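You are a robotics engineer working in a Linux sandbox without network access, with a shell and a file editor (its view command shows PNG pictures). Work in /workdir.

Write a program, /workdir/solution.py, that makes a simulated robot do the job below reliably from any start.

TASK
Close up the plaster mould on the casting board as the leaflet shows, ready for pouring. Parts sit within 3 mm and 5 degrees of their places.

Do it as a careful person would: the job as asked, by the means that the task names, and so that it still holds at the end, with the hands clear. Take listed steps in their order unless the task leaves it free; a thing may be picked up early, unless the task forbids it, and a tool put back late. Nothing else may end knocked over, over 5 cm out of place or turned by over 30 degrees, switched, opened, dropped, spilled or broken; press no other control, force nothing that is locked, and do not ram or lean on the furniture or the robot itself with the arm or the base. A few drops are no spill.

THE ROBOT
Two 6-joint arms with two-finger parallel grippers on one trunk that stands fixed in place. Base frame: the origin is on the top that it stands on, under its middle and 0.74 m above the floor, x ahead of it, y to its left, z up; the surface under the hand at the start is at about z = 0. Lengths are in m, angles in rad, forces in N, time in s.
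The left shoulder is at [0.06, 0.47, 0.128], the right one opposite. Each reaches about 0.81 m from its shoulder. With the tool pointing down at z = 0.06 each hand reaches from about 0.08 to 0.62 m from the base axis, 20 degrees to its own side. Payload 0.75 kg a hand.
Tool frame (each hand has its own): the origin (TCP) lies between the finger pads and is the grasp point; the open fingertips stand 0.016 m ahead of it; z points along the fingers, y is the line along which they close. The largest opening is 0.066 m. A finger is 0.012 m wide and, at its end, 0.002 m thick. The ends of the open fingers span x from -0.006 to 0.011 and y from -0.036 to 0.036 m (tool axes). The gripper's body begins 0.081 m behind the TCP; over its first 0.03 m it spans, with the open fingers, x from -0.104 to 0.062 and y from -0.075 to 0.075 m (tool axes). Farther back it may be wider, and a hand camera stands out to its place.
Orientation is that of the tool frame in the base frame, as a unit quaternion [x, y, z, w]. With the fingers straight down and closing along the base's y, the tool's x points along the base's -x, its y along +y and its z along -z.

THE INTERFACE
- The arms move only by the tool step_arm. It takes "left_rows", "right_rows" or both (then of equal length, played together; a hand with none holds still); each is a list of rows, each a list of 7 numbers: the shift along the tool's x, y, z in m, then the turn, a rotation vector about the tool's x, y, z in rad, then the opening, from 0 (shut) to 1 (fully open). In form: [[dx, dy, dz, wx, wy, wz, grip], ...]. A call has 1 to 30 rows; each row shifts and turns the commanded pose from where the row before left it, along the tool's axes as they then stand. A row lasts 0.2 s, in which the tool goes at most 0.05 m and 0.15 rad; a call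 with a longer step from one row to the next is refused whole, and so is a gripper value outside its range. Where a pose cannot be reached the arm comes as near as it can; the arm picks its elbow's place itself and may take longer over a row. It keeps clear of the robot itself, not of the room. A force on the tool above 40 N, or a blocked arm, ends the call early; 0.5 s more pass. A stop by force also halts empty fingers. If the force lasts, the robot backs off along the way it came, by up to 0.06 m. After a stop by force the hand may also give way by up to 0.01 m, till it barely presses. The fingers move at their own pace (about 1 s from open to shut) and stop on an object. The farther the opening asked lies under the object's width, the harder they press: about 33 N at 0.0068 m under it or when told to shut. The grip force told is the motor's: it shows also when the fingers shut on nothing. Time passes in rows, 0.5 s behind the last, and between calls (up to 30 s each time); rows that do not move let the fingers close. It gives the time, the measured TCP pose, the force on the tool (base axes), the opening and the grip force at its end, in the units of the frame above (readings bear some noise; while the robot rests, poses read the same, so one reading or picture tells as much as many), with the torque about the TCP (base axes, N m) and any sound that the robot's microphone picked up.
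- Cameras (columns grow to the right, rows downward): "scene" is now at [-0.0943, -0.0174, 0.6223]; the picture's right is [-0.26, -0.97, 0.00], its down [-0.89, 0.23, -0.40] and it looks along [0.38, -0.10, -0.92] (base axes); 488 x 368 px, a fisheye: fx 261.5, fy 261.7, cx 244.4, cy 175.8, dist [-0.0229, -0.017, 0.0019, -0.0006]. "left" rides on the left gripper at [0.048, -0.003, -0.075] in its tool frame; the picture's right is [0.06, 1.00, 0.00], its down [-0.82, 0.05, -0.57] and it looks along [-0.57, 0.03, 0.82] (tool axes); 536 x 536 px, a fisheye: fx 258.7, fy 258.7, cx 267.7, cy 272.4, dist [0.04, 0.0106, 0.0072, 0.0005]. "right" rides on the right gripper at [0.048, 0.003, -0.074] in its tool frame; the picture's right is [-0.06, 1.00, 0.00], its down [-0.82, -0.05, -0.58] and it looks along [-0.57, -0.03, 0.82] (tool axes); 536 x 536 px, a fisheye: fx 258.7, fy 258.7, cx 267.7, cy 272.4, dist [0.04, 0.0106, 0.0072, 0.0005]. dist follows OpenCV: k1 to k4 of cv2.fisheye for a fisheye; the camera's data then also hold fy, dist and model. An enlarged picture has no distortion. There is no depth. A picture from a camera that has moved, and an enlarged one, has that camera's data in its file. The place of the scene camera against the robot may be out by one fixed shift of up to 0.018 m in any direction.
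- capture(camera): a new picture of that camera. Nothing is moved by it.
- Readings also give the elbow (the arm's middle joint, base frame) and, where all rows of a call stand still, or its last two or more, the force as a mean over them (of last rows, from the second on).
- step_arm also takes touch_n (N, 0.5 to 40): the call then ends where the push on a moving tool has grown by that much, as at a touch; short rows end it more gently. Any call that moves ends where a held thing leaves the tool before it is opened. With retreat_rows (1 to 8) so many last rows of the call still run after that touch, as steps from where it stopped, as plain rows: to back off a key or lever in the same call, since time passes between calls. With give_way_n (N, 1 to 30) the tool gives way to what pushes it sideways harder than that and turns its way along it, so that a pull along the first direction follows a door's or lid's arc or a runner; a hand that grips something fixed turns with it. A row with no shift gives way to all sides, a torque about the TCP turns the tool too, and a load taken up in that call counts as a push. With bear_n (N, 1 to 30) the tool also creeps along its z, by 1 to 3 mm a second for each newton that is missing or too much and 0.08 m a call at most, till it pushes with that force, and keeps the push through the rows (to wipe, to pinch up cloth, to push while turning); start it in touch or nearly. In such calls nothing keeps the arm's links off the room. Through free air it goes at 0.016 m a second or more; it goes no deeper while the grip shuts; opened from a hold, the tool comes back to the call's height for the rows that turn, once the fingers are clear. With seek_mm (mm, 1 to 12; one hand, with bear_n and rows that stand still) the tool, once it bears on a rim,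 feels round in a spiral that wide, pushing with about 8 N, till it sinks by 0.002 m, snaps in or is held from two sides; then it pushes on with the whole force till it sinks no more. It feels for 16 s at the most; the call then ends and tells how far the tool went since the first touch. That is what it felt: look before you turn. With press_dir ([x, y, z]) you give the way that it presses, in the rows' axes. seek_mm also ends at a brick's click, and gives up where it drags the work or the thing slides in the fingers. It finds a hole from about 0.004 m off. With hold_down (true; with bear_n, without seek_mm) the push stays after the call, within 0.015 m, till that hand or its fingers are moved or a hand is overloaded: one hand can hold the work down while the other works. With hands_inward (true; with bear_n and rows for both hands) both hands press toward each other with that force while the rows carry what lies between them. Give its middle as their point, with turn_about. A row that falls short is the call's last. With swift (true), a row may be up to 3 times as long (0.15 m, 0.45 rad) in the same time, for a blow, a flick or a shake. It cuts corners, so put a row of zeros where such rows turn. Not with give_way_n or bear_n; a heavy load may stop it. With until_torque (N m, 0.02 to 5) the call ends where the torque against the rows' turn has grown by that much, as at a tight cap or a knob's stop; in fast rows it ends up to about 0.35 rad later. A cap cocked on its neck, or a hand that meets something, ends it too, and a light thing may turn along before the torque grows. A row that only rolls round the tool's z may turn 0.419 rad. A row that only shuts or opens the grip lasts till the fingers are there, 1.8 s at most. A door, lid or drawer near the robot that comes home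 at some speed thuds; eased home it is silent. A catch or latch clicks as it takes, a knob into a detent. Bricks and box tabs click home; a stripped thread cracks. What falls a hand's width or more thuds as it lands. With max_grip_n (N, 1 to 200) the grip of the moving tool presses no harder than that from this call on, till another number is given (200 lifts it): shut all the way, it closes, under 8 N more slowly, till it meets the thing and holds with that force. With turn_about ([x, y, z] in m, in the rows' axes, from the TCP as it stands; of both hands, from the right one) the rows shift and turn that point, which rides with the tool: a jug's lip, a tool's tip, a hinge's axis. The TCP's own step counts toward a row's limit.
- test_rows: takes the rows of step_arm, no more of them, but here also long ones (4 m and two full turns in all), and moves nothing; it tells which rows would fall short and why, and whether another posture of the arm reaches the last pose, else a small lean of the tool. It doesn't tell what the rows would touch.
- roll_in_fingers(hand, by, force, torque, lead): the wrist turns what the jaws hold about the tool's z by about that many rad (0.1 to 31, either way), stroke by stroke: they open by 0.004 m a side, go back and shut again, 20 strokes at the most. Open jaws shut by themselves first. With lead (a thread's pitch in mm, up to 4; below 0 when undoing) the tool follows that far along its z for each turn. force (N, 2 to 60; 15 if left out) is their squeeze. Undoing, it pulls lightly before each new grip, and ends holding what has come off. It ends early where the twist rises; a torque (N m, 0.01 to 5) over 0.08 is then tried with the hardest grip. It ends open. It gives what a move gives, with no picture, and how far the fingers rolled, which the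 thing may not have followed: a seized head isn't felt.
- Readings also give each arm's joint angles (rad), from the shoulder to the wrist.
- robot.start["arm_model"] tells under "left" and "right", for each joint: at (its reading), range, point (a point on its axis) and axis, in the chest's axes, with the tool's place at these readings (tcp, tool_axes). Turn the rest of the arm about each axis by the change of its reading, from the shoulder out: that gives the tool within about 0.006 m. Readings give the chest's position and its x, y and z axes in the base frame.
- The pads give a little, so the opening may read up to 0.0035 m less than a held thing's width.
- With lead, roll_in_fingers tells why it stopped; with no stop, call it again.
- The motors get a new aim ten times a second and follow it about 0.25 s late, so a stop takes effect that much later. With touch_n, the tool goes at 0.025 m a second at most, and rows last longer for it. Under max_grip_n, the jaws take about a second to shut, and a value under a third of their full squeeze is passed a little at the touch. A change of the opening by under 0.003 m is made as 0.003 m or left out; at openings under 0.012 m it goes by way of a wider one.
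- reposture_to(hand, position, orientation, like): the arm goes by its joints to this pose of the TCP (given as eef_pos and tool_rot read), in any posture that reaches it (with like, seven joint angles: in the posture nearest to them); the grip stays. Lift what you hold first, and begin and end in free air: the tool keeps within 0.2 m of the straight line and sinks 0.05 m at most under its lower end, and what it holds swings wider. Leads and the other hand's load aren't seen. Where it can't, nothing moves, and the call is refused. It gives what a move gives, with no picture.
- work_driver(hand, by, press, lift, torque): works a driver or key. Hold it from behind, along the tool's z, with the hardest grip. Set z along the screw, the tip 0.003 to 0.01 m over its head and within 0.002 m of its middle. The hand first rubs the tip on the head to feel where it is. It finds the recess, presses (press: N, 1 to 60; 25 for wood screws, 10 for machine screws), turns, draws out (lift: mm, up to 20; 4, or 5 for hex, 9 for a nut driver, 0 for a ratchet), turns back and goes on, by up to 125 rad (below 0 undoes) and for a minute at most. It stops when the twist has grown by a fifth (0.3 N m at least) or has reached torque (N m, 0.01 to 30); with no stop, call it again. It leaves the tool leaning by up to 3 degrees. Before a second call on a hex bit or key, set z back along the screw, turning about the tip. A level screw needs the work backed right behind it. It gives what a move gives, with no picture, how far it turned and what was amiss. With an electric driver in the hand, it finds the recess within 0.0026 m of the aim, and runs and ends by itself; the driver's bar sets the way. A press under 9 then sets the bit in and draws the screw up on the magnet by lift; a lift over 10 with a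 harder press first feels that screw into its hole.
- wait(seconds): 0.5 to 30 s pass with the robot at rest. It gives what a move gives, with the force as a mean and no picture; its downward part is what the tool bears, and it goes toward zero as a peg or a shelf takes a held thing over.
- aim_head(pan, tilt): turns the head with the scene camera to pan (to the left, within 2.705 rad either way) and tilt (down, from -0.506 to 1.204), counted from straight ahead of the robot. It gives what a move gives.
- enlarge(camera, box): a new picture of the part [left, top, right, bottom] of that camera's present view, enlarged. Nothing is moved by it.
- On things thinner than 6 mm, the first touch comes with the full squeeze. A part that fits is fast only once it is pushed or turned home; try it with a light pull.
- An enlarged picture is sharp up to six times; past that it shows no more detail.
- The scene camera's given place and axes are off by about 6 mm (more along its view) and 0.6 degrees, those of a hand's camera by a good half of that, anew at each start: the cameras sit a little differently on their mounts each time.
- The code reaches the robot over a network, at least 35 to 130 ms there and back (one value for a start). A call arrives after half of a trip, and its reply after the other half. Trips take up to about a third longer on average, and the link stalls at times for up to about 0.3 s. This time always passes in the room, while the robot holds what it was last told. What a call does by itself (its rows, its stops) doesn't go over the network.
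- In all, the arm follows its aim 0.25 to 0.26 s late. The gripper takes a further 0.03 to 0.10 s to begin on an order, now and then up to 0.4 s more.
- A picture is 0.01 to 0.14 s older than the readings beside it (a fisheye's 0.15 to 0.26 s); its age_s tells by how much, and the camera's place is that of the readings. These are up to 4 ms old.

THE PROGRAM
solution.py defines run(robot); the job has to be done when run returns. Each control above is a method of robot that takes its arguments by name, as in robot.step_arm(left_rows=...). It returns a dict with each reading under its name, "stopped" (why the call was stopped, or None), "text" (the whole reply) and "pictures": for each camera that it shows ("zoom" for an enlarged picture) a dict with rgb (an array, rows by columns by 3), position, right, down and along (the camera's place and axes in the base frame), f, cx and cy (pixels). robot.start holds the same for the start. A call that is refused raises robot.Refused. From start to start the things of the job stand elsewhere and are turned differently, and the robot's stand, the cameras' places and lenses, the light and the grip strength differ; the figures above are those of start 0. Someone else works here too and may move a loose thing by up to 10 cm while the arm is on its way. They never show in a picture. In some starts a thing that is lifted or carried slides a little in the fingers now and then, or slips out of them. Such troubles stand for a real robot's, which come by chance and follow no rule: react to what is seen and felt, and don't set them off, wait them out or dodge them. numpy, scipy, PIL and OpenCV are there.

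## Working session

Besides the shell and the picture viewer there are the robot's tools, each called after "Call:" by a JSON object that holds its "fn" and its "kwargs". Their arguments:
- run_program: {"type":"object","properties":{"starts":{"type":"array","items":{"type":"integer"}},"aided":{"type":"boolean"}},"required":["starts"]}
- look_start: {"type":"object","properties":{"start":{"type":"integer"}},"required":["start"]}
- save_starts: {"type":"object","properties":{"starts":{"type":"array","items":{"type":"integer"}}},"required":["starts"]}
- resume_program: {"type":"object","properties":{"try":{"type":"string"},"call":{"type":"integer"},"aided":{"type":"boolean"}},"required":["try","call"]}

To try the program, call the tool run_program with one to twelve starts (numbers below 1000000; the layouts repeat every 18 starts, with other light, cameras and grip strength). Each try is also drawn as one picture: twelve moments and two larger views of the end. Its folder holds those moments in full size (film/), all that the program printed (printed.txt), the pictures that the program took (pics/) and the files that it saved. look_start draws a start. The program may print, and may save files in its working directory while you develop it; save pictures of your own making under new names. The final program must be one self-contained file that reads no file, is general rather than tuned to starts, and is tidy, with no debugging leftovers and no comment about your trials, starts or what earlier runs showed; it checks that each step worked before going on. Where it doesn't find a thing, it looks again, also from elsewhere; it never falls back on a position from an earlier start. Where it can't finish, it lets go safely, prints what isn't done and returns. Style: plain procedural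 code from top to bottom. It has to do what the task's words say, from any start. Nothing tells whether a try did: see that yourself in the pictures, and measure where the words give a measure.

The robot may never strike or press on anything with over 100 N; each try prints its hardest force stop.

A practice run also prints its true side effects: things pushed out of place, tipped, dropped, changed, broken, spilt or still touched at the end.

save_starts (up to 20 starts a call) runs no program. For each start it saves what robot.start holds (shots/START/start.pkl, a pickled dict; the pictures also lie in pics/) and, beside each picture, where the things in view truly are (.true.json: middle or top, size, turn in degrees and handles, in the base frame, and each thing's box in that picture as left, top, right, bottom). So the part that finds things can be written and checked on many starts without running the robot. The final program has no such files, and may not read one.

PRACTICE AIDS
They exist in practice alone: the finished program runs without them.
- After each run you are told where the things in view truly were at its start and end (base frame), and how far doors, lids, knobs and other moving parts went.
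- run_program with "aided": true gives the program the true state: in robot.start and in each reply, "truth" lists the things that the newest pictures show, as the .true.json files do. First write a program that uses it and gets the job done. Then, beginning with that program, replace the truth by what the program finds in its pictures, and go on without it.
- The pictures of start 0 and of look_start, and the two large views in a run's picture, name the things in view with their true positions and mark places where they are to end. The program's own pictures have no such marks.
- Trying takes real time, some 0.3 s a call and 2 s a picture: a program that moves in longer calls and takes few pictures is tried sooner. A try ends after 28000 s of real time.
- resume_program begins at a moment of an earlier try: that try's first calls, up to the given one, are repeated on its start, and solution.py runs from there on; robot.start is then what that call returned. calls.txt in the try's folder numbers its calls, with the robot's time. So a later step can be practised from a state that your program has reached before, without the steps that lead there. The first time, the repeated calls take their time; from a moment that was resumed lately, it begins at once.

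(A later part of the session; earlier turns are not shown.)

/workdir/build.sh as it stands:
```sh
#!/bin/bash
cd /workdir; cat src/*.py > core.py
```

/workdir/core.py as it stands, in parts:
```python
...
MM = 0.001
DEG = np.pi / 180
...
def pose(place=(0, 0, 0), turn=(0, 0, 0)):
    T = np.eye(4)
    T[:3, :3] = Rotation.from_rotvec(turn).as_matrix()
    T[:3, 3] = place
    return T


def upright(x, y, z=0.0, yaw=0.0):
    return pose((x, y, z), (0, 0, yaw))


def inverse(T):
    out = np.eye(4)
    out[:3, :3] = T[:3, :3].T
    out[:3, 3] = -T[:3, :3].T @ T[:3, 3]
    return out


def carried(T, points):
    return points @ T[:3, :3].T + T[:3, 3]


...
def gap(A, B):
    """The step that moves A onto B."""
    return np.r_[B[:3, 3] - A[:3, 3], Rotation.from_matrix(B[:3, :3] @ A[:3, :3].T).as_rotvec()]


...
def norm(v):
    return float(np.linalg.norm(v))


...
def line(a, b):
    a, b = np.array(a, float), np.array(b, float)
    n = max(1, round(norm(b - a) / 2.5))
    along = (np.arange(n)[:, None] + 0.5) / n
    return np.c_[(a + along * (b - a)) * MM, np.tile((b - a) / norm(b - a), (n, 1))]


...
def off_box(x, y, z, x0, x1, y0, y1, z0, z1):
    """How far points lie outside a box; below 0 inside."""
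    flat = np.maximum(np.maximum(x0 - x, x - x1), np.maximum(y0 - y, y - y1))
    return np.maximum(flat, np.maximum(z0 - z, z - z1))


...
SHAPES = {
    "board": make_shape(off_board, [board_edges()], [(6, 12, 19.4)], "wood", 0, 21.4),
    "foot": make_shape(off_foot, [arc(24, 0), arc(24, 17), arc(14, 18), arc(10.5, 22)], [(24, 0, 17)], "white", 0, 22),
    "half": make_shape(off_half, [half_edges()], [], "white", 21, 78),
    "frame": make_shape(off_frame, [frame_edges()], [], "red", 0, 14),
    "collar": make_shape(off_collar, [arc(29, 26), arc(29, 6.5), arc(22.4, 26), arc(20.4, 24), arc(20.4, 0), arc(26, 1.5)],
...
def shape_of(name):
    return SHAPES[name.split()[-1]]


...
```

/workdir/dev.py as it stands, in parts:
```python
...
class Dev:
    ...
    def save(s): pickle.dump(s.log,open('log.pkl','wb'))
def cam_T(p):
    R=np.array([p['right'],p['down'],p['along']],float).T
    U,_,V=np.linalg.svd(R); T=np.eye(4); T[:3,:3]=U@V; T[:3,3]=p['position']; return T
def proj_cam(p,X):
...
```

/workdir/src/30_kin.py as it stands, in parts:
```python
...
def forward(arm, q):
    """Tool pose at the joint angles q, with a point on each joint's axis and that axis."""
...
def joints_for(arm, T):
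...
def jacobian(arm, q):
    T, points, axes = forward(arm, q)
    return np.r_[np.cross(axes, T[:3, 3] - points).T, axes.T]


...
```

```bash
cd /workdir; cat > src/15_hand.py <<'EOF'

def off_fingers(x, y, z, opening):
    back = 16 - z
    y = np.abs(y) - opening / 2
    wide = np.abs(x - 2.5) - np.minimum(5.5 + 0.37 * back, 32)
    thick = np.maximum(np.minimum(0.09 * back, 4) - y, y - np.minimum(1.5 + 0.4 * back, 27))
    return np.maximum(np.maximum(0.94 * wide, 0.93 * thick), np.maximum(-back, back - 96))


def finger_shape(opening):
    """The fingers and their slide as something that hides other things from the hand's camera."""
    def off(p):
        x, y, z = p[..., 0] / MM, p[..., 1] / MM, p[..., 2] / MM
        return (np.minimum(off_fingers(x, y, z, opening / MM), off_box(x, y, z, -20, 24, -77, 77, -100, -78)) - 1.2) * MM
    return SimpleNamespace(off=off, middle=np.array([0, 0, -0.05]), radius=0.1)


def fingertip_edges(opening):
    y = opening / MM / 2
    return np.vstack([part for s in (1, -1) for part in (
        np.repeat(line((7.66, s * y, 16), (-2.66, s * y, 16)), 3, axis=0),
        line((-2.66, s * y, 16), (-16.24, s * (y + 3.76), -24)),
        line((7.66, s * (y + 1.3), 16), (15, s * (y + 6.75), -9)))])


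def hand_points(opening):
    """Points on the fingers and the gripper's body, each with the radius that it stands for."""
    points = []
    for back in (0.5, 4, 8, 13, 19, 26, 34, 44, 56, 66, 80):
        wide, inner, outer = min(5.5 + 0.37 * back, 32), min(0.09 * back, 4), min(1.5 + 0.4 * back, 27)
        points += [(2.5 + a * wide, s * (opening / MM / 2 + y), 16 - back, 0)
                   for a in (-1, 0, 1) for s in (1, -1) for y in (inner, outer)]
    points += [(x, y, -88, 13) for x in (-6, 16) for y in np.linspace(-66, 66, 7)]
    points += [(52, 0, -80, 14), (38, 0, -86, 8), (-45, 0, -122, 20), (-10, 0, -120, 34)]
    points += [(x, y, z, 17) for x, z in ((-93, -110), (-72, -120)) for y in (-9, 9)]
    points += [(0, 0, z, 36) for z in (-150, -175, -200)]
    return np.array(points) * MM

EOF
cat > src/20_vision.py <<'EOF'

# ---------------------------------------------------------------- pictures

def ramp(x, zero, one):
    return np.clip((x - zero) / (one - zero), 0, 1)


def make_view(picture):
    """A picture with its lens and the place of its camera as the robot reads it."""
    U, _, V = np.linalg.svd(np.array([picture["right"], picture["down"], picture["along"]], float).T)
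    read = pose(picture["position"])
    read[:3, :3] = U @ V
    rgb = cv2.GaussianBlur(np.asarray(picture["rgb"], np.float32), (0, 0), 0.8)
    return SimpleNamespace(rgb=rgb, read=read, place=read, dist=picture.get("dist"), maps={},
                           focal=np.array([picture["f"], picture.get("fy", picture["f"])]),
                           centre=np.array([picture["cx"], picture["cy"]]), cast=np.zeros(2))


def tints(rgb):
    logs = np.log(rgb + 6)
    return logs[..., 0] - logs[..., 1], logs[..., 2] - logs[..., 1]


def colour_cast(view):
    """How far the blue of the table is tinted in this camera."""
    u, v = tints(view.rgb[::4, ::4].reshape(-1, 3))
    table = (v - u > 0.16) & (v > 0.03) & (view.rgb[::4, ::4, 2].ravel() > 65)
    if table.sum() < 200:
        return np.zeros(2)
    return np.clip([np.median(u[table]) + 0.27, np.median(v[table]) - 0.19], -0.15, 0.15)


def colour_map(view, colour):
    """How much each pixel looks like this material, from 0 to 1."""
    if colour not in view.maps:
        u, v = tints(view.rgb)
        u, v, bright = u - view.cast[0], v - view.cast[1], view.rgb.max(axis=2)
        view.maps[colour] = {
            "wood": lambda: ramp(v, -0.18, -0.36) * ramp(u, -0.06, 0.06) * ramp(u, 0.7, 0.55),
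            "red": lambda: ramp(u, 0.3, 0.55) * ramp(v, -0.5, -0.35) * ramp(bright, 45, 70),
            "green": lambda: ramp(u, -0.12, -0.3) * ramp(v, -0.02, -0.18),
            "white": lambda: ramp(v - u, 0.24, 0.12) * ramp(v, -0.45, -0.3) * ramp(u, 0.4, 0.25) * ramp(bright, 70, 115),
        }[colour]().astype(np.float32)
    return view.maps[colour]


def project(view, points):
    p = (points - view.place[:3, 3]) @ view.place[:3, :3]
    if view.dist is None:
        scale = 1 / np.maximum(p[..., 2], 1e-3)
    else:
        r = np.hypot(p[..., 0], p[..., 1]) + 1e-9
        angle = np.minimum(np.arctan2(r, p[..., 2]), 1.6)
        scale = angle * np.polyval([*view.dist[::-1], 1], angle ** 2) / r
    return p[..., :2] * scale[..., None] * view.focal + view.centre


def in_picture(view, pixels):
    height, width = view.rgb.shape[:2]
    inside = (pixels > 3).all(axis=-1) & (pixels < [width - 4, height - 4]).all(axis=-1)
    if view.dist is not None:
        inside &= np.linalg.norm(pixels - view.centre, axis=-1) < 0.53 * width
    return inside


def sample(image, pixels):
    flat = pixels.reshape(-1, 2).astype(np.float32)
    padded = np.resize(flat, (-(-len(flat) // 512), 512, 2))
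    values = cv2.remap(image, padded, None, cv2.INTER_LINEAR, borderMode=cv2.BORDER_REPLICATE)
    return values.reshape(-1, *image.shape[2:])[:len(flat)].reshape(*pixels.shape[:-1], *image.shape[2:])


def edge_pixels(view, points, ways):
    """Where edge points show, and the unit vector across the edge there."""
    pixels = project(view, points)
    along = project(view, points + 1e-4 * ways) - pixels
    along /= np.linalg.norm(along, axis=-1, keepdims=True) + 1e-12
    return pixels, along[..., ::-1] * [-1, 1]


def in_sight(points, eye, bodies):
    """Which points no body hides from the eye."""
    seen = np.ones(len(points), bool)
    for shape, T in bodies:
        local = carried(inverse(T), points)
        ray = carried(inverse(T), eye) - local
        length = np.linalg.norm(ray, axis=1)
        ray /= length[:, None]
        nearest = ((shape.middle - local) * ray).sum(axis=1)
        chord = shape.radius ** 2 - ((shape.middle - local) ** 2).sum(axis=1) + nearest ** 2
        half = np.sqrt(np.maximum(chord, 0))
        first, last = np.maximum(nearest - half, 0.8 * MM), np.minimum(nearest + half, length - 0.008)
        test = np.flatnonzero(seen & (chord > 0) & (last > first))
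        far = first[test, None] + (last - first)[test, None] * np.linspace(0, 1, 56) ** 1.5
        seen[test] = shape.off(local[test, None] + far[..., None] * ray[test, None]).min(axis=1) > -0.05 * MM
    return seen


def outline(view, bodies, hiders=()):
    """The edges of the bodies that this view shows: points and their directions."""
    eye, found = view.place[:3, 3], []
    for shape, T in bodies:
        edges, (x, y, _) = [shape.edges], carried(inverse(T), eye)
        for radius, low, high in shape.drums:
            spread = np.arccos(min(1, radius * MM / max(np.hypot(x, y), 1e-6)))
            for a in np.arctan2(y, x) + np.array([spread, -spread]):
                rim = (radius * np.cos(a), radius * np.sin(a))
                edges.append(line((*rim, low), (*rim, high)))
        edges = np.vstack(edges)
        found.append(np.c_[carried(T, edges[:, :3]), edges[:, 3:] @ T[:3, :3].T])
    edges = np.vstack(found)
    edges = edges[in_picture(view, project(view, edges[:, :3]))]
    return edges[in_sight(edges[:, :3], eye, [*bodies, *hiders])]


def find_edges(view, pixels, across, reach):
    """Offset of the nearest clear edge across each model edge, and how clear it is (0 to 1)."""
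    step = max(0.5, reach / 16)
    offsets = np.arange(-reach - 2 * step, reach + 2.01 * step, step)
    track = pixels[:, None] + offsets[:, None] * across[:, None]
    along = across[:, None, ::-1] * [1, -1]
    profile = sum(sample(view.rgb, track + k * along) for k in (-2, 0, 2)) / 3
    slope = np.linalg.norm(profile[:, 2:] - profile[:, :-2], axis=2) / (2 * step)
    inner, offsets = slope[:, 1:-1], offsets[2:-2]
    peaks = (inner >= slope[:, :-2]) & (inner > slope[:, 2:]) & (inner > 2)
    merit = peaks * np.sqrt(np.minimum(inner, 40)) * np.exp(-0.5 * (offsets / (0.6 * reach)) ** 2)
    rows, best = np.arange(len(pixels)), merit.argmax(axis=1)
    a, b, c = (slope[rows, best + k] for k in range(3))
    fine = np.clip(0.5 * (a - c) / (a - 2 * b + c - 1e-9), -1, 1)
    return offsets[best] + step * fine, np.minimum(b / 12, 1) * (merit[rows, best] > 0)


def about_point(step, pivot):
    """The motion that turns by step[3:] about the pivot and shifts by step[:3]."""
    T = pose(turn=step[3:])
    T[:3, 3] = pivot + step[:3] - T[:3, :3] @ pivot
    return T


def fit_edges(views, edges_in, pivot, spread, start=np.zeros(6), reaches=(6, 4, 3, 2.5, 2, 2)):
    """Move a model so that its edges lie on those of the views.

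    edges_in(view, motion) gives the model's visible edges; spread is what is expected of each part
    of the step. Gives the motion, the share of edges found and how well the step is known."""
    step, prior = np.array(start, float), np.diag(1 / np.square(spread))
    for turn, reach in enumerate(reaches):
        motion = about_point(step, pivot)
        if turn in (0, len(reaches) // 2):
            models = [edges_in(view, motion) for view in views]
            models = [(carried(inverse(motion), e[:, :3]), e[:, 3:] @ motion[:3, :3]) for e in models]
        known, pull, hits, count = prior.copy(), -prior @ step, 0, 0
        for view, (points, ways) in zip(views, models):
            if not len(points):
                continue
            points = carried(motion, points)
            pixels, across = edge_pixels(view, points, ways @ motion[:3, :3].T)
            offset, clear = find_edges(view, pixels, across, reach)
            rate = np.stack([((project(view, points + 1e-5 * e) - pixels) * across).sum(axis=1) / 1e-5
                             for e in np.eye(3)], axis=1)
            slack = 0.35 + 0.15 * MM * np.linalg.norm(rate, axis=1)
            weight = clear / (1 + (offset / np.maximum(0.3 * reach, slack)) ** 2) ** 2 / (3 * slack) ** 2
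            J = np.c_[rate, np.cross(points - pivot - step[:3], rate)]
            known += J.T @ (J * weight[:, None])
            pull += J.T @ (weight * offset)
            hits += ((np.abs(offset) < 2 * slack) & (clear > 0.25)).sum()
            count += len(points)
        step += np.linalg.solve(known, pull)
    return SimpleNamespace(step=step, motion=about_point(step, pivot), share=hits / max(count, 1), hits=hits,
                           known=known)


def slopes(view, blur):
    if blur not in view.maps:
        soft = cv2.GaussianBlur(view.rgb, (0, 0), blur)
        dx, dy = cv2.Sobel(soft, -1, 1, 0) * blur / 8, cv2.Sobel(soft, -1, 0, 1) * blur / 8
        view.maps[blur] = np.dstack([(dx * dx).sum(axis=2), 2 * (dx * dy).sum(axis=2), (dy * dy).sum(axis=2)])
    return view.maps[blur]


def likeness(view, edges, patches, turns, shifts, blur):
    """For many trial poses at once: how well edges and coloured patches match the view."""
    def place(points):
        return points @ turns.transpose(0, 2, 1) + shifts[:, None]
    pixels, n = edge_pixels(view, place(edges[:, :3]), edges[:, 3:] @ turns.transpose(0, 2, 1))
    s = sample(slopes(view, blur), pixels)
    across = s[..., 0] * n[..., 0] ** 2 + s[..., 1] * n[..., 0] * n[..., 1] + s[..., 2] * n[..., 1] ** 2
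    clear = np.sqrt(np.maximum(across - 2 * (s[..., 0] + s[..., 2] - across), 0))
    merit = (clear / (clear + 10) * in_picture(view, pixels)).mean(axis=1)
    total = max(1, sum(len(points) for _, points in patches))
    for colour, points in patches:
        merit += 0.5 * sample(colour_map(view, colour), project(view, place(points))).sum(axis=1) / total
    return merit


def patches_of(view, bodies, hiders, most=120):
    """Points of the bodies that must show their colour in this view."""
    patches = []
    for shape, T in bodies:
        points = carried(T, shape.skin[:most])
        points = points[in_picture(view, project(view, points))]
        others = [body for body in (*bodies, *hiders) if body[1] is not T]
        points = points[in_sight(points, view.place[:3, 3], others)]
        if len(points):
            patches.append((shape.colour, points))
    return patches


def search_pose(view, edges, patches, pivot, spread, rng):
    """A wide random search for the step that brings a model onto the view."""
    edges = edges[rng.permutation(len(edges))[:200]]
    distance = np.median(np.linalg.norm(edges[:, :3] - view.place[:3, 3], axis=1))
    lever = np.median(np.linalg.norm(edges[:, :3] - pivot, axis=1))
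    width = view.focal[0] * max(max(spread[:3]), max(spread[3:]) * lever) / distance
    steps = rng.normal(size=(600, 6)) * spread
    steps[0] = 0
    for scale in (0.5, 0.35, 0.25, 0.18, 0.12, 0.08, 0.05, 0.03):
        blur = min((1, 2, 4, 7), key=lambda b: abs(b - 0.4 * scale * width))
        turns = Rotation.from_rotvec(steps[:, 3:]).as_matrix()
        merit = likeness(view, edges, patches, turns, pivot + steps[:, :3] - turns @ pivot, blur)
        merit -= 0.004 * np.square(steps / spread).sum(axis=1)
        best = steps[np.argsort(-merit)[:16]]
        drift = rng.normal(size=(240, 16)) @ (best - best.mean(axis=0)) / 5
        steps = np.r_[best, best[rng.integers(16, size=240)] + drift + rng.normal(size=(240, 6)) * spread * scale / 2]
    return best[0]


def locate(views, bodies, hiders, pivot, spread, search=True, tries=1):
    """Fit the bodies, as one rigid group, to the views."""
    def edges_in(view, motion):
        return outline(view, [(shape, motion @ T) for shape, T in bodies], hiders)
    spread = np.array(spread, float)
    best = fit_edges(views, edges_in, pivot, spread)
    edges = outline(views[0], bodies, hiders)
    if search and len(edges) >= 10:
        patches = patches_of(views[0], bodies, hiders)
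        for seed in range(tries):
            start = search_pose(views[0], edges, patches, pivot, spread, np.random.default_rng(seed))
            fit = fit_edges(views, edges_in, pivot, spread, start)
            if fit.share > best.share:
                best = fit
    return best

EOF
./build.sh; cat > viz.py <<'EOF'
from core import *
from PIL import Image
np.set_printoptions(precision=4,suppress=True,linewidth=200)
def draw(view,bodies,hiders=(),col=(255,0,255),im=None):
    im=np.clip(view.rgb,0,255).astype('u1').copy() if im is None else im
    for u in project(view,outline(view,bodies,hiders)[:,:3]): cv2.circle(im,tuple(int(round(a*8)) for a in u),6,col,-1,cv2.LINE_AA,3)
    return im
def sheet(ims,cols,out='/workdir/tmp/a.png',sc=1):
    ims=[cv2.resize(i,None,fx=sc,fy=sc,interpolation=cv2.INTER_AREA) for i in ims]
    h=max(i.shape[0] for i in ims); w=max(i.shape[1] for i in ims); M=np.zeros((h*((len(ims)+cols-1)//cols),w*cols,3),'u1')
    for k,i in enumerate(ims): M[k//cols*h:k//cols*h+i.shape[0],k%cols*w:k%cols*w+i.shape[1]]=i
    Image.fromarray(M).save(out)
def fmt(g): return np.r_[g[:3]/MM,g[3:]/DEG].round(2)
def true_bodies(truth):
    out={}
    for t in truth:
        k=[n for n in SHAPES if n in t['name'].split()]
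        if not k: continue
        k=k[0]; T=upright(*t['centre'][:2],t['foot_top_z'][0],t['yaw']*DEG)@pose((-SHAPES[k].middle[0],0,0))
        out[k if k!='half' else ('b half' if 'a half' in out else 'a half')]=T
    return out
def rpose(r,h):
    T=pose(r[h+'_eef_pos']); T[:3,:3]=Rotation.from_quat(r[h+'_tool_rot']).as_matrix(); return T
EOF
cat > c1.py <<'EOF'
from viz import *
import pickle,sys,time
run=sys.argv[1]
L=pickle.load(open(f'runs/{run}/log.pkl','rb')); W=true_bodies(L[-1]['truth'])
full=make_view(L[0]['pic']); cast=colour_cast(full)
V=[make_view(l['pic']) for l in L[1:8]]
for v in V: v.cast=cast
B=upright(.137,0); f=locate([V[0]],[(SHAPES['board'],B)],[],V[0].place[:3,3],[.012,.012,.01,.01,.01,.01],tries=2); print('board',f.share,fmt(f.step))
cam=inverse(f.motion)@V[0].place
for v in V: v.place=cam
for k,v in zip(W,V[1:]):
    f=locate([v],[(shape_of(k),W[k])],[],W[k][:3,3],[.008,.008,1e-5,1e-5,1e-5,.05]); print(k,round(f.share,2),fmt(f.step)); W[k]=f.motion@W[k]
W['board']=B
out=[];ims=[]
for l in L[8:-1]:
    if l['tag']=='fingers': continue
    h=l['cam']; v=make_view(l['pic']); v.cast=colour_cast(v); tool=rpose(l['read'],h); t=time.time()
    bodies=[(shape_of(k),T) for k,T in W.items() if k!='b half']
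    f=locate([v],bodies,[(finger_shape(.066),tool)],tool[:3,3],[.012,.012,.012,.06,.06,.06],tries=2)
    v.place=inverse(f.motion)@v.read; tool2=inverse(f.motion)@tool
    f=locate([v],bodies,[(finger_shape(.066),tool2)],tool2[:3,3],[.012,.012,.012,.06,.06,.06],search=False)
    v.place=inverse(f.motion)@v.place; tool2=inverse(f.motion)@tool2
    out.append(dict(h=h,tag=l['tag'],read=v.read,true=v.place,tool=tool,q=l['read'][h+'_joint angles'],cmd=l['cmd'],share=f.share,known=f.known,F=l['read'][h+'_ft_force']))
    if len(out)%13==1: ims.append(draw(v,bodies,[(finger_shape(.066),tool2)])); print(h,round(f.share,2),f.hits,fmt(gap(tool,tool2)),round(time.time()-t,2))
print(np.sort([o['share'] for o in out])[:20].round(2))
pickle.dump(out,open(f'tmp/cal_{run}.pkl','wb')); sheet(ims,4,sc=.7)
EOF
(OMP_NUM_THREADS=1 python3 c1.py 010_start32 > tmp/o2.txt 2>&1 &  sleep 5; OMP_NUM_THREADS=1 python3 c1.py 010_start10; wait; cat tmp/o2.txt)
```

```text
board 0.9968421052631579 [ 6.61 17.58  0.05  0.35  0.4  -0.43]
foot 0.98 [-2.43  1.43 -0.   -0.    0.   -0.  ]
a half 0.99 [-2.22 -1.56  0.   -0.   -0.    0.26]
b half 0.94 [-2.73  1.21 -0.    0.   -0.   -0.62]
frame 0.93 [-3.74 -1.37  0.   -0.   -0.    0.43]
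collar 0.93 [-2.43  2.07  0.    0.   -0.   -0.  ]
sieve 0.99 [-2.5   1.57  0.    0.   -0.   -0.  ]
left 0.9 1058 [-6.84 -6.07 -1.47 -2.27 -1.34 -1.39] 0.48
left 0.84 1031 [-6.44 -6.07 -0.59 -2.05 -1.64 -1.34] 0.48
left 0.87 1426 [-6.94 -6.49 -0.01 -2.36 -1.32 -1.53] 0.7
left 0.93 1395 [-7.39 -6.16 -0.18 -2.41 -1.57 -1.42] 0.57
left 0.88 1710 [-5.53 -6.06  1.19 -2.15 -1.65 -0.52] 0.56
left 0.84 1453 [-7.43 -5.51  2.53 -2.03 -1.78 -1.48] 0.52
right 0.83 1728 [-8.29  1.55  7.73  0.35 -0.7  -0.94] 0.58
right 0.93 664 [-10.1    1.62   6.48   0.58  -0.08  -0.96] 0.47
right 0.88 1063 [-6.25 -3.62  6.51  1.39 -0.07 -0.73] 0.49
right 0.89 722 [-6.84  4.57  9.21  0.17  0.1  -0.79] 0.53
right 0.86 997 [-7.19  4.44  8.33  0.11 -0.05 -0.9 ] 0.54
right 0.92 966 [-7.52  4.11  6.85  0.16 -0.6  -0.95] 0.46
[0.77 0.78 0.78 0.78 0.78 0.79 0.79 0.79 0.8  0.8  0.8  0.8  0.81 0.81 0.81 0.81 0.81 0.81 0.81 0.82]
board 0.9716088328075709 [ 2.95 -3.12 -1.81  0.24  0.53  0.16]
foot 0.94 [-3.62  0.14  0.    0.   -0.   -0.  ]
a half 0.97 [-2.8  -0.65 -0.    0.   -0.   -0.28]
b half 0.94 [-2.59  0.95 -0.    0.   -0.    0.07]
frame 0.99 [-3.27 -0.2   0.   -0.   -0.   -0.15]
collar 0.94 [-3.2   2.25  0.    0.   -0.   -0.01]
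sieve 0.99 [-3.37  1.69  0.    0.   -0.   -0.  ]
left 0.9 1110 [-3.1  -1.64 -6.68  2.43 -4.97 -5.07] 0.52
left 0.81 953 [-0.71 -1.11 -6.14  2.77 -5.16 -5.37] 0.5
left 0.88 836 [ 6.86 -5.68 -4.23  2.03 -5.86 -5.82] 0.47
left 0.91 857 [ 8.86 -3.79 -4.77  2.19 -5.82 -4.75] 0.55
left 0.87 1845 [ 1.18 -6.28 -8.22  2.04 -5.94 -5.21] 0.59
left 0.84 1371 [-7.09 -5.34 -7.03  2.3  -6.11 -6.05] 0.59
right 0.85 1909 [-4.92  3.34  4.31 -1.83  0.7  -2.87] 0.63
right 0.89 874 [ 0.26  2.42  1.15  0.23  1.38 -3.7 ] 0.5
right 0.84 965 [-9.38 -4.84 -0.3   0.02  1.75 -3.43] 0.5
right 0.84 1177 [ 5.41 -0.23  1.97 -1.65  2.09 -2.78] 0.48
right 0.83 713 [ 2.4   2.91  3.32 -1.88  1.45 -2.82] 0.62
right 0.89 966 [ 2.47  1.88 -0.21 -1.67  1.29 -3.1 ] 0.48
[0.75 0.77 0.79 0.8  0.8  0.8  0.8  0.8  0.81 0.81 0.81 0.81 0.81 0.81 0.81 0.82 0.82 0.82 0.82 0.82]
```

View /workdir/tmp/a.png

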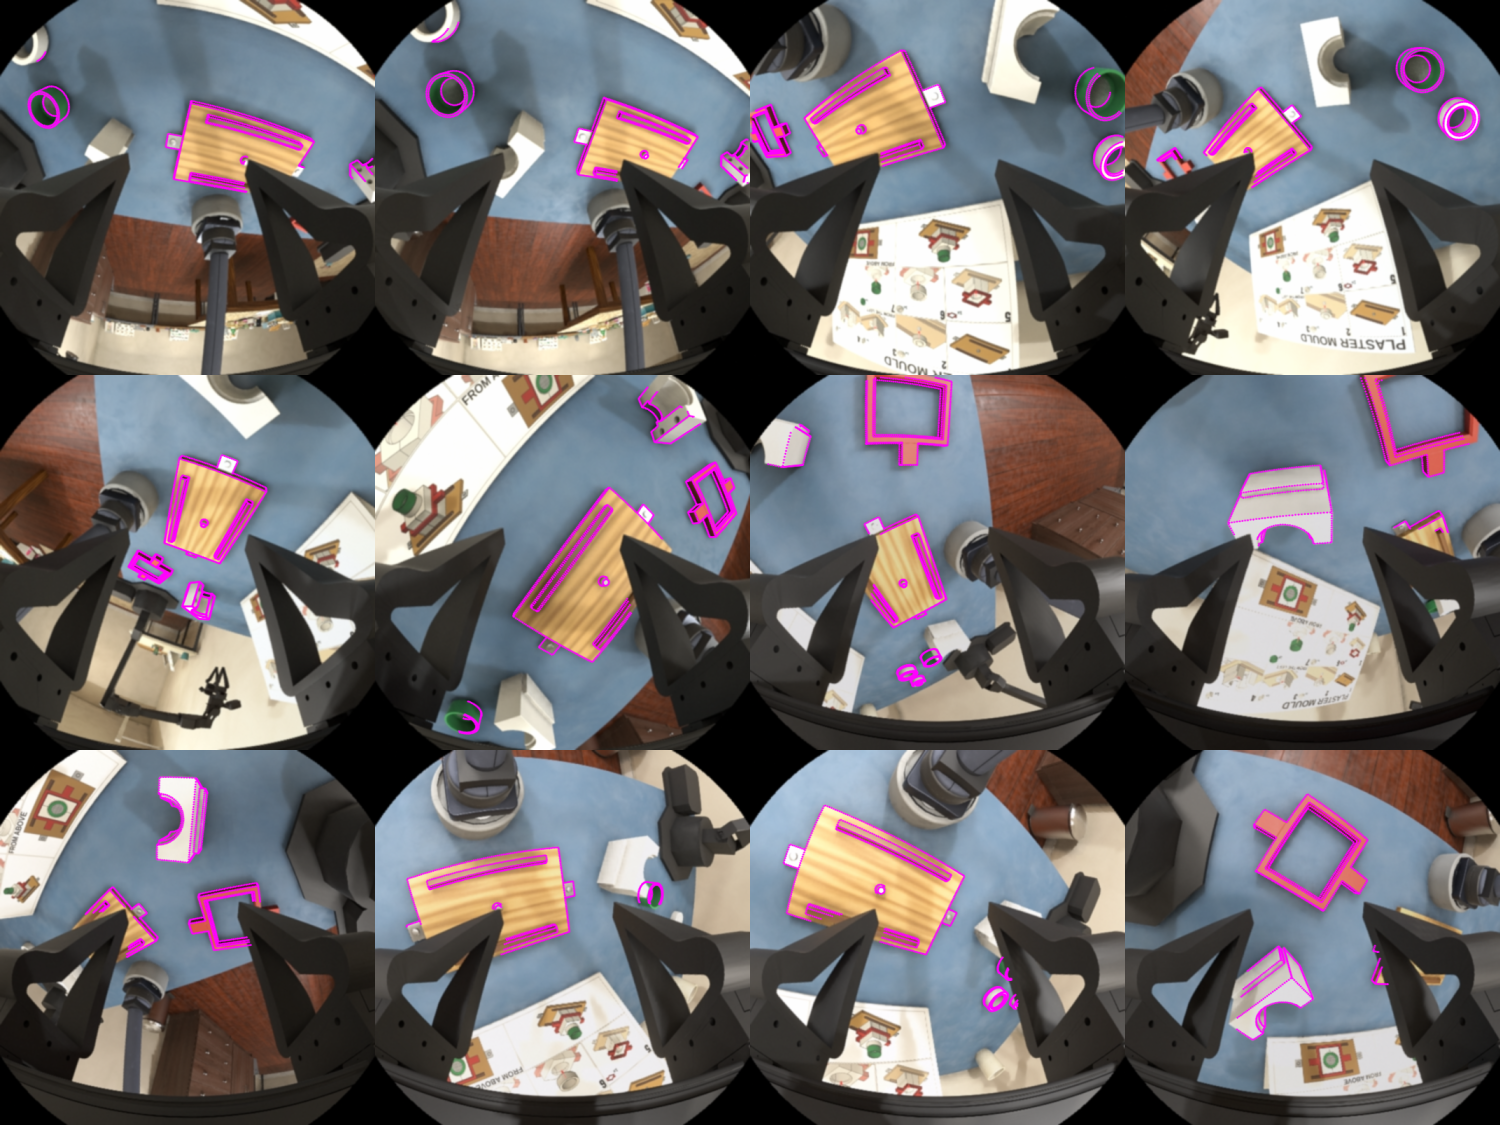

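```bash
cd /workdir; cat > c2.py <<'EOF'
from viz import *
import pickle,sys
def skew(v): return np.cross(np.eye(3),v)
for run in ('010_start10','010_start32'):
  O=pickle.load(open(f'tmp/cal_{run}.pkl','rb'))
  for h,sg in (('left',1),('right',-1)):
    arm=SimpleNamespace(side=sg,shoulder=np.array([.06,sg*.47,.128]))
    D=[o for o in O if o['h']==h]
    def feats(o,names):
        T=o['tool']; q=joints_for(arm,T); J=jacobian(arm,q); R=T[:3,:3]; F=[]
        p=T[:3,3]-[.17,sg*.12,.17]
        RR=np.zeros((6,6)); RR[:3,:3]=R; RR[3:,3:]=R
        if 'base' in names: F.append(np.eye(6))
        if 'tool' in names: F.append(RR)
        if 'joint' in names: F.append(J)
        if 'sag' in names:
            _,P,A=forward(arm,q)
            tau=np.zeros(6)
            for m,c,js in ((0.8,(P[1]+P[2])/2,[1]),(0.7,(P[2]+P[3])/2,[1,2]),(0.7,carried(T,np.array([-.01,0,-.11])),[1,2,3,4,5])):
                for j in js: tau[j]+=A[j]@np.cross(c-P[j],-UP*m*9.8)
            F.append((J*tau)[:,1:])
        if 'lin' in names: F+= [np.eye(6)*x for x in p]
        if 'linpos' in names: F+= [np.eye(6)[:,:3]*x for x in p]
        if 'fric' in names: F.append(J*np.clip((joints_for(arm,o['cmd'])-q)/.004,-1,1))
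        if 'sin' in names: F+=[J*np.sin(q),J*np.cos(q)]
        if 'axis' in names: F+= [np.eye(6)*x for x in R[:2,2]]
        return np.hstack(F)
    Y=np.array([gap(o['tool'],o['true']@inverse(o['read'])@o['tool']) for o in D]); w=np.array([1,1,1,.2,.2,.2])
    for names in ('base','base tool','base tool joint','base tool joint sag','base tool joint sag fric','base tool joint sag sin','base tool joint sag lin','base tool joint sag sin fric lin'):
        X=np.array([feats(o,names.split()) for o in D]); A=(X*w[:,None]).reshape(-1,X.shape[2])
        c=np.linalg.solve(A.T@A+1e-5*np.eye(A.shape[1]),A.T@(Y*w).ravel()); r=Y-X@c
        if h=='left' or names in('base tool joint sag','base tool joint sag fric'): print(run[-2:],h,f'{names:34s}',fmt(r.std(0)))
        if names=='base tool joint sag fric': print('      ',fmt(c[:6]),fmt(c[6:12]),'\n      ',(c[12:]/DEG).round(2))
EOF
python3 c2.py
```

```text
10 left base                               [1.59 1.29 1.63 0.41 0.55 0.84]
10 left base tool                          [1.43 0.98 1.55 0.57 0.3  0.69]
10 left base tool joint                    [0.43 0.42 0.44 0.09 0.17 0.06]
10 left base tool joint sag                [0.44 0.39 0.46 0.09 0.14 0.05]
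10 left base tool joint sag fric           [0.44 0.38 0.45 0.09 0.14 0.04]
       [-11.22   0.41  -0.36   0.19  -0.2   -0.49] [-0.05  0.02 -0.14  0.14  0.09  0.77] 
       [ 0.24 -0.24  0.62 -0.03 -2.81  0.77  0.01 -0.07 -0.74 -0.14  1.35  0.01 -0.01  0.01  0.04  0.01 -0.01]
10 left base tool joint sag sin            [0.43 0.3  0.43 0.09 0.15 0.05]
10 left base tool joint sag lin            [0.42 0.3  0.36 0.09 0.14 0.05]
10 left base tool joint sag sin fric lin   [0.4  0.28 0.37 0.09 0.13 0.03]
10 right base tool joint sag                [0.66 0.66 0.36 0.11 0.18 0.06]
10 right base tool joint sag fric           [0.66 0.66 0.35 0.11 0.18 0.06]
       [-7.14 -1.26  0.81 -0.15  0.34 -0.13] [ 1.63  3.95 -2.78  0.46 -0.04  0.3 ] 
       [-0.05 -0.13 -0.38  0.04 -0.57  0.3   0.02 -0.02  0.04  0.36  0.03  0.01  0.01  0.02  0.04  0.01  0.02]
32 left base                               [6.59 3.21 3.94 0.6  0.54 0.59]
32 left base tool                          [4.81 2.84 4.72 0.57 0.45 0.59]
32 left base tool joint                    [0.46 0.47 0.48 0.12 0.13 0.06]
32 left base tool joint sag                [0.49 0.46 0.45 0.1  0.12 0.06]
32 left base tool joint sag fric           [0.49 0.46 0.46 0.09 0.12 0.06]
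       [-4.75 -5.59 -2.25  0.08  0.3   0.14] [-4.94 -0.23  3.87  0.04 -0.1   1.24] 
       [-1.83 -0.09  0.23  3.07  0.37  1.24  0.04 -0.24  0.04  0.1   0.74  0.    0.02  0.01 -3.07  0.   -0.  ]
32 left base tool joint sag sin            [0.46 0.39 0.43 0.1  0.12 0.05]
32 left base tool joint sag lin            [0.43 0.38 0.39 0.1  0.11 0.05]
32 left base tool joint sag sin fric lin   [0.39 0.36 0.38 0.1  0.11 0.04]
32 right base tool joint sag                [0.46 0.47 0.4  0.11 0.17 0.05]
32 right base tool joint sag fric           [0.46 0.46 0.4  0.11 0.16 0.05]
       [ 1.38 -0.93  0.51 -0.21  0.33 -0.15] [-7.18  3.46  1.79  0.26 -0.36  1.69] 
       [-0.06 -0.64  0.36  0.19  1.17  1.69  0.02 -0.08  0.13  0.27 -1.53  0.02  0.01  0.01  0.19  0.02  0.06]
```

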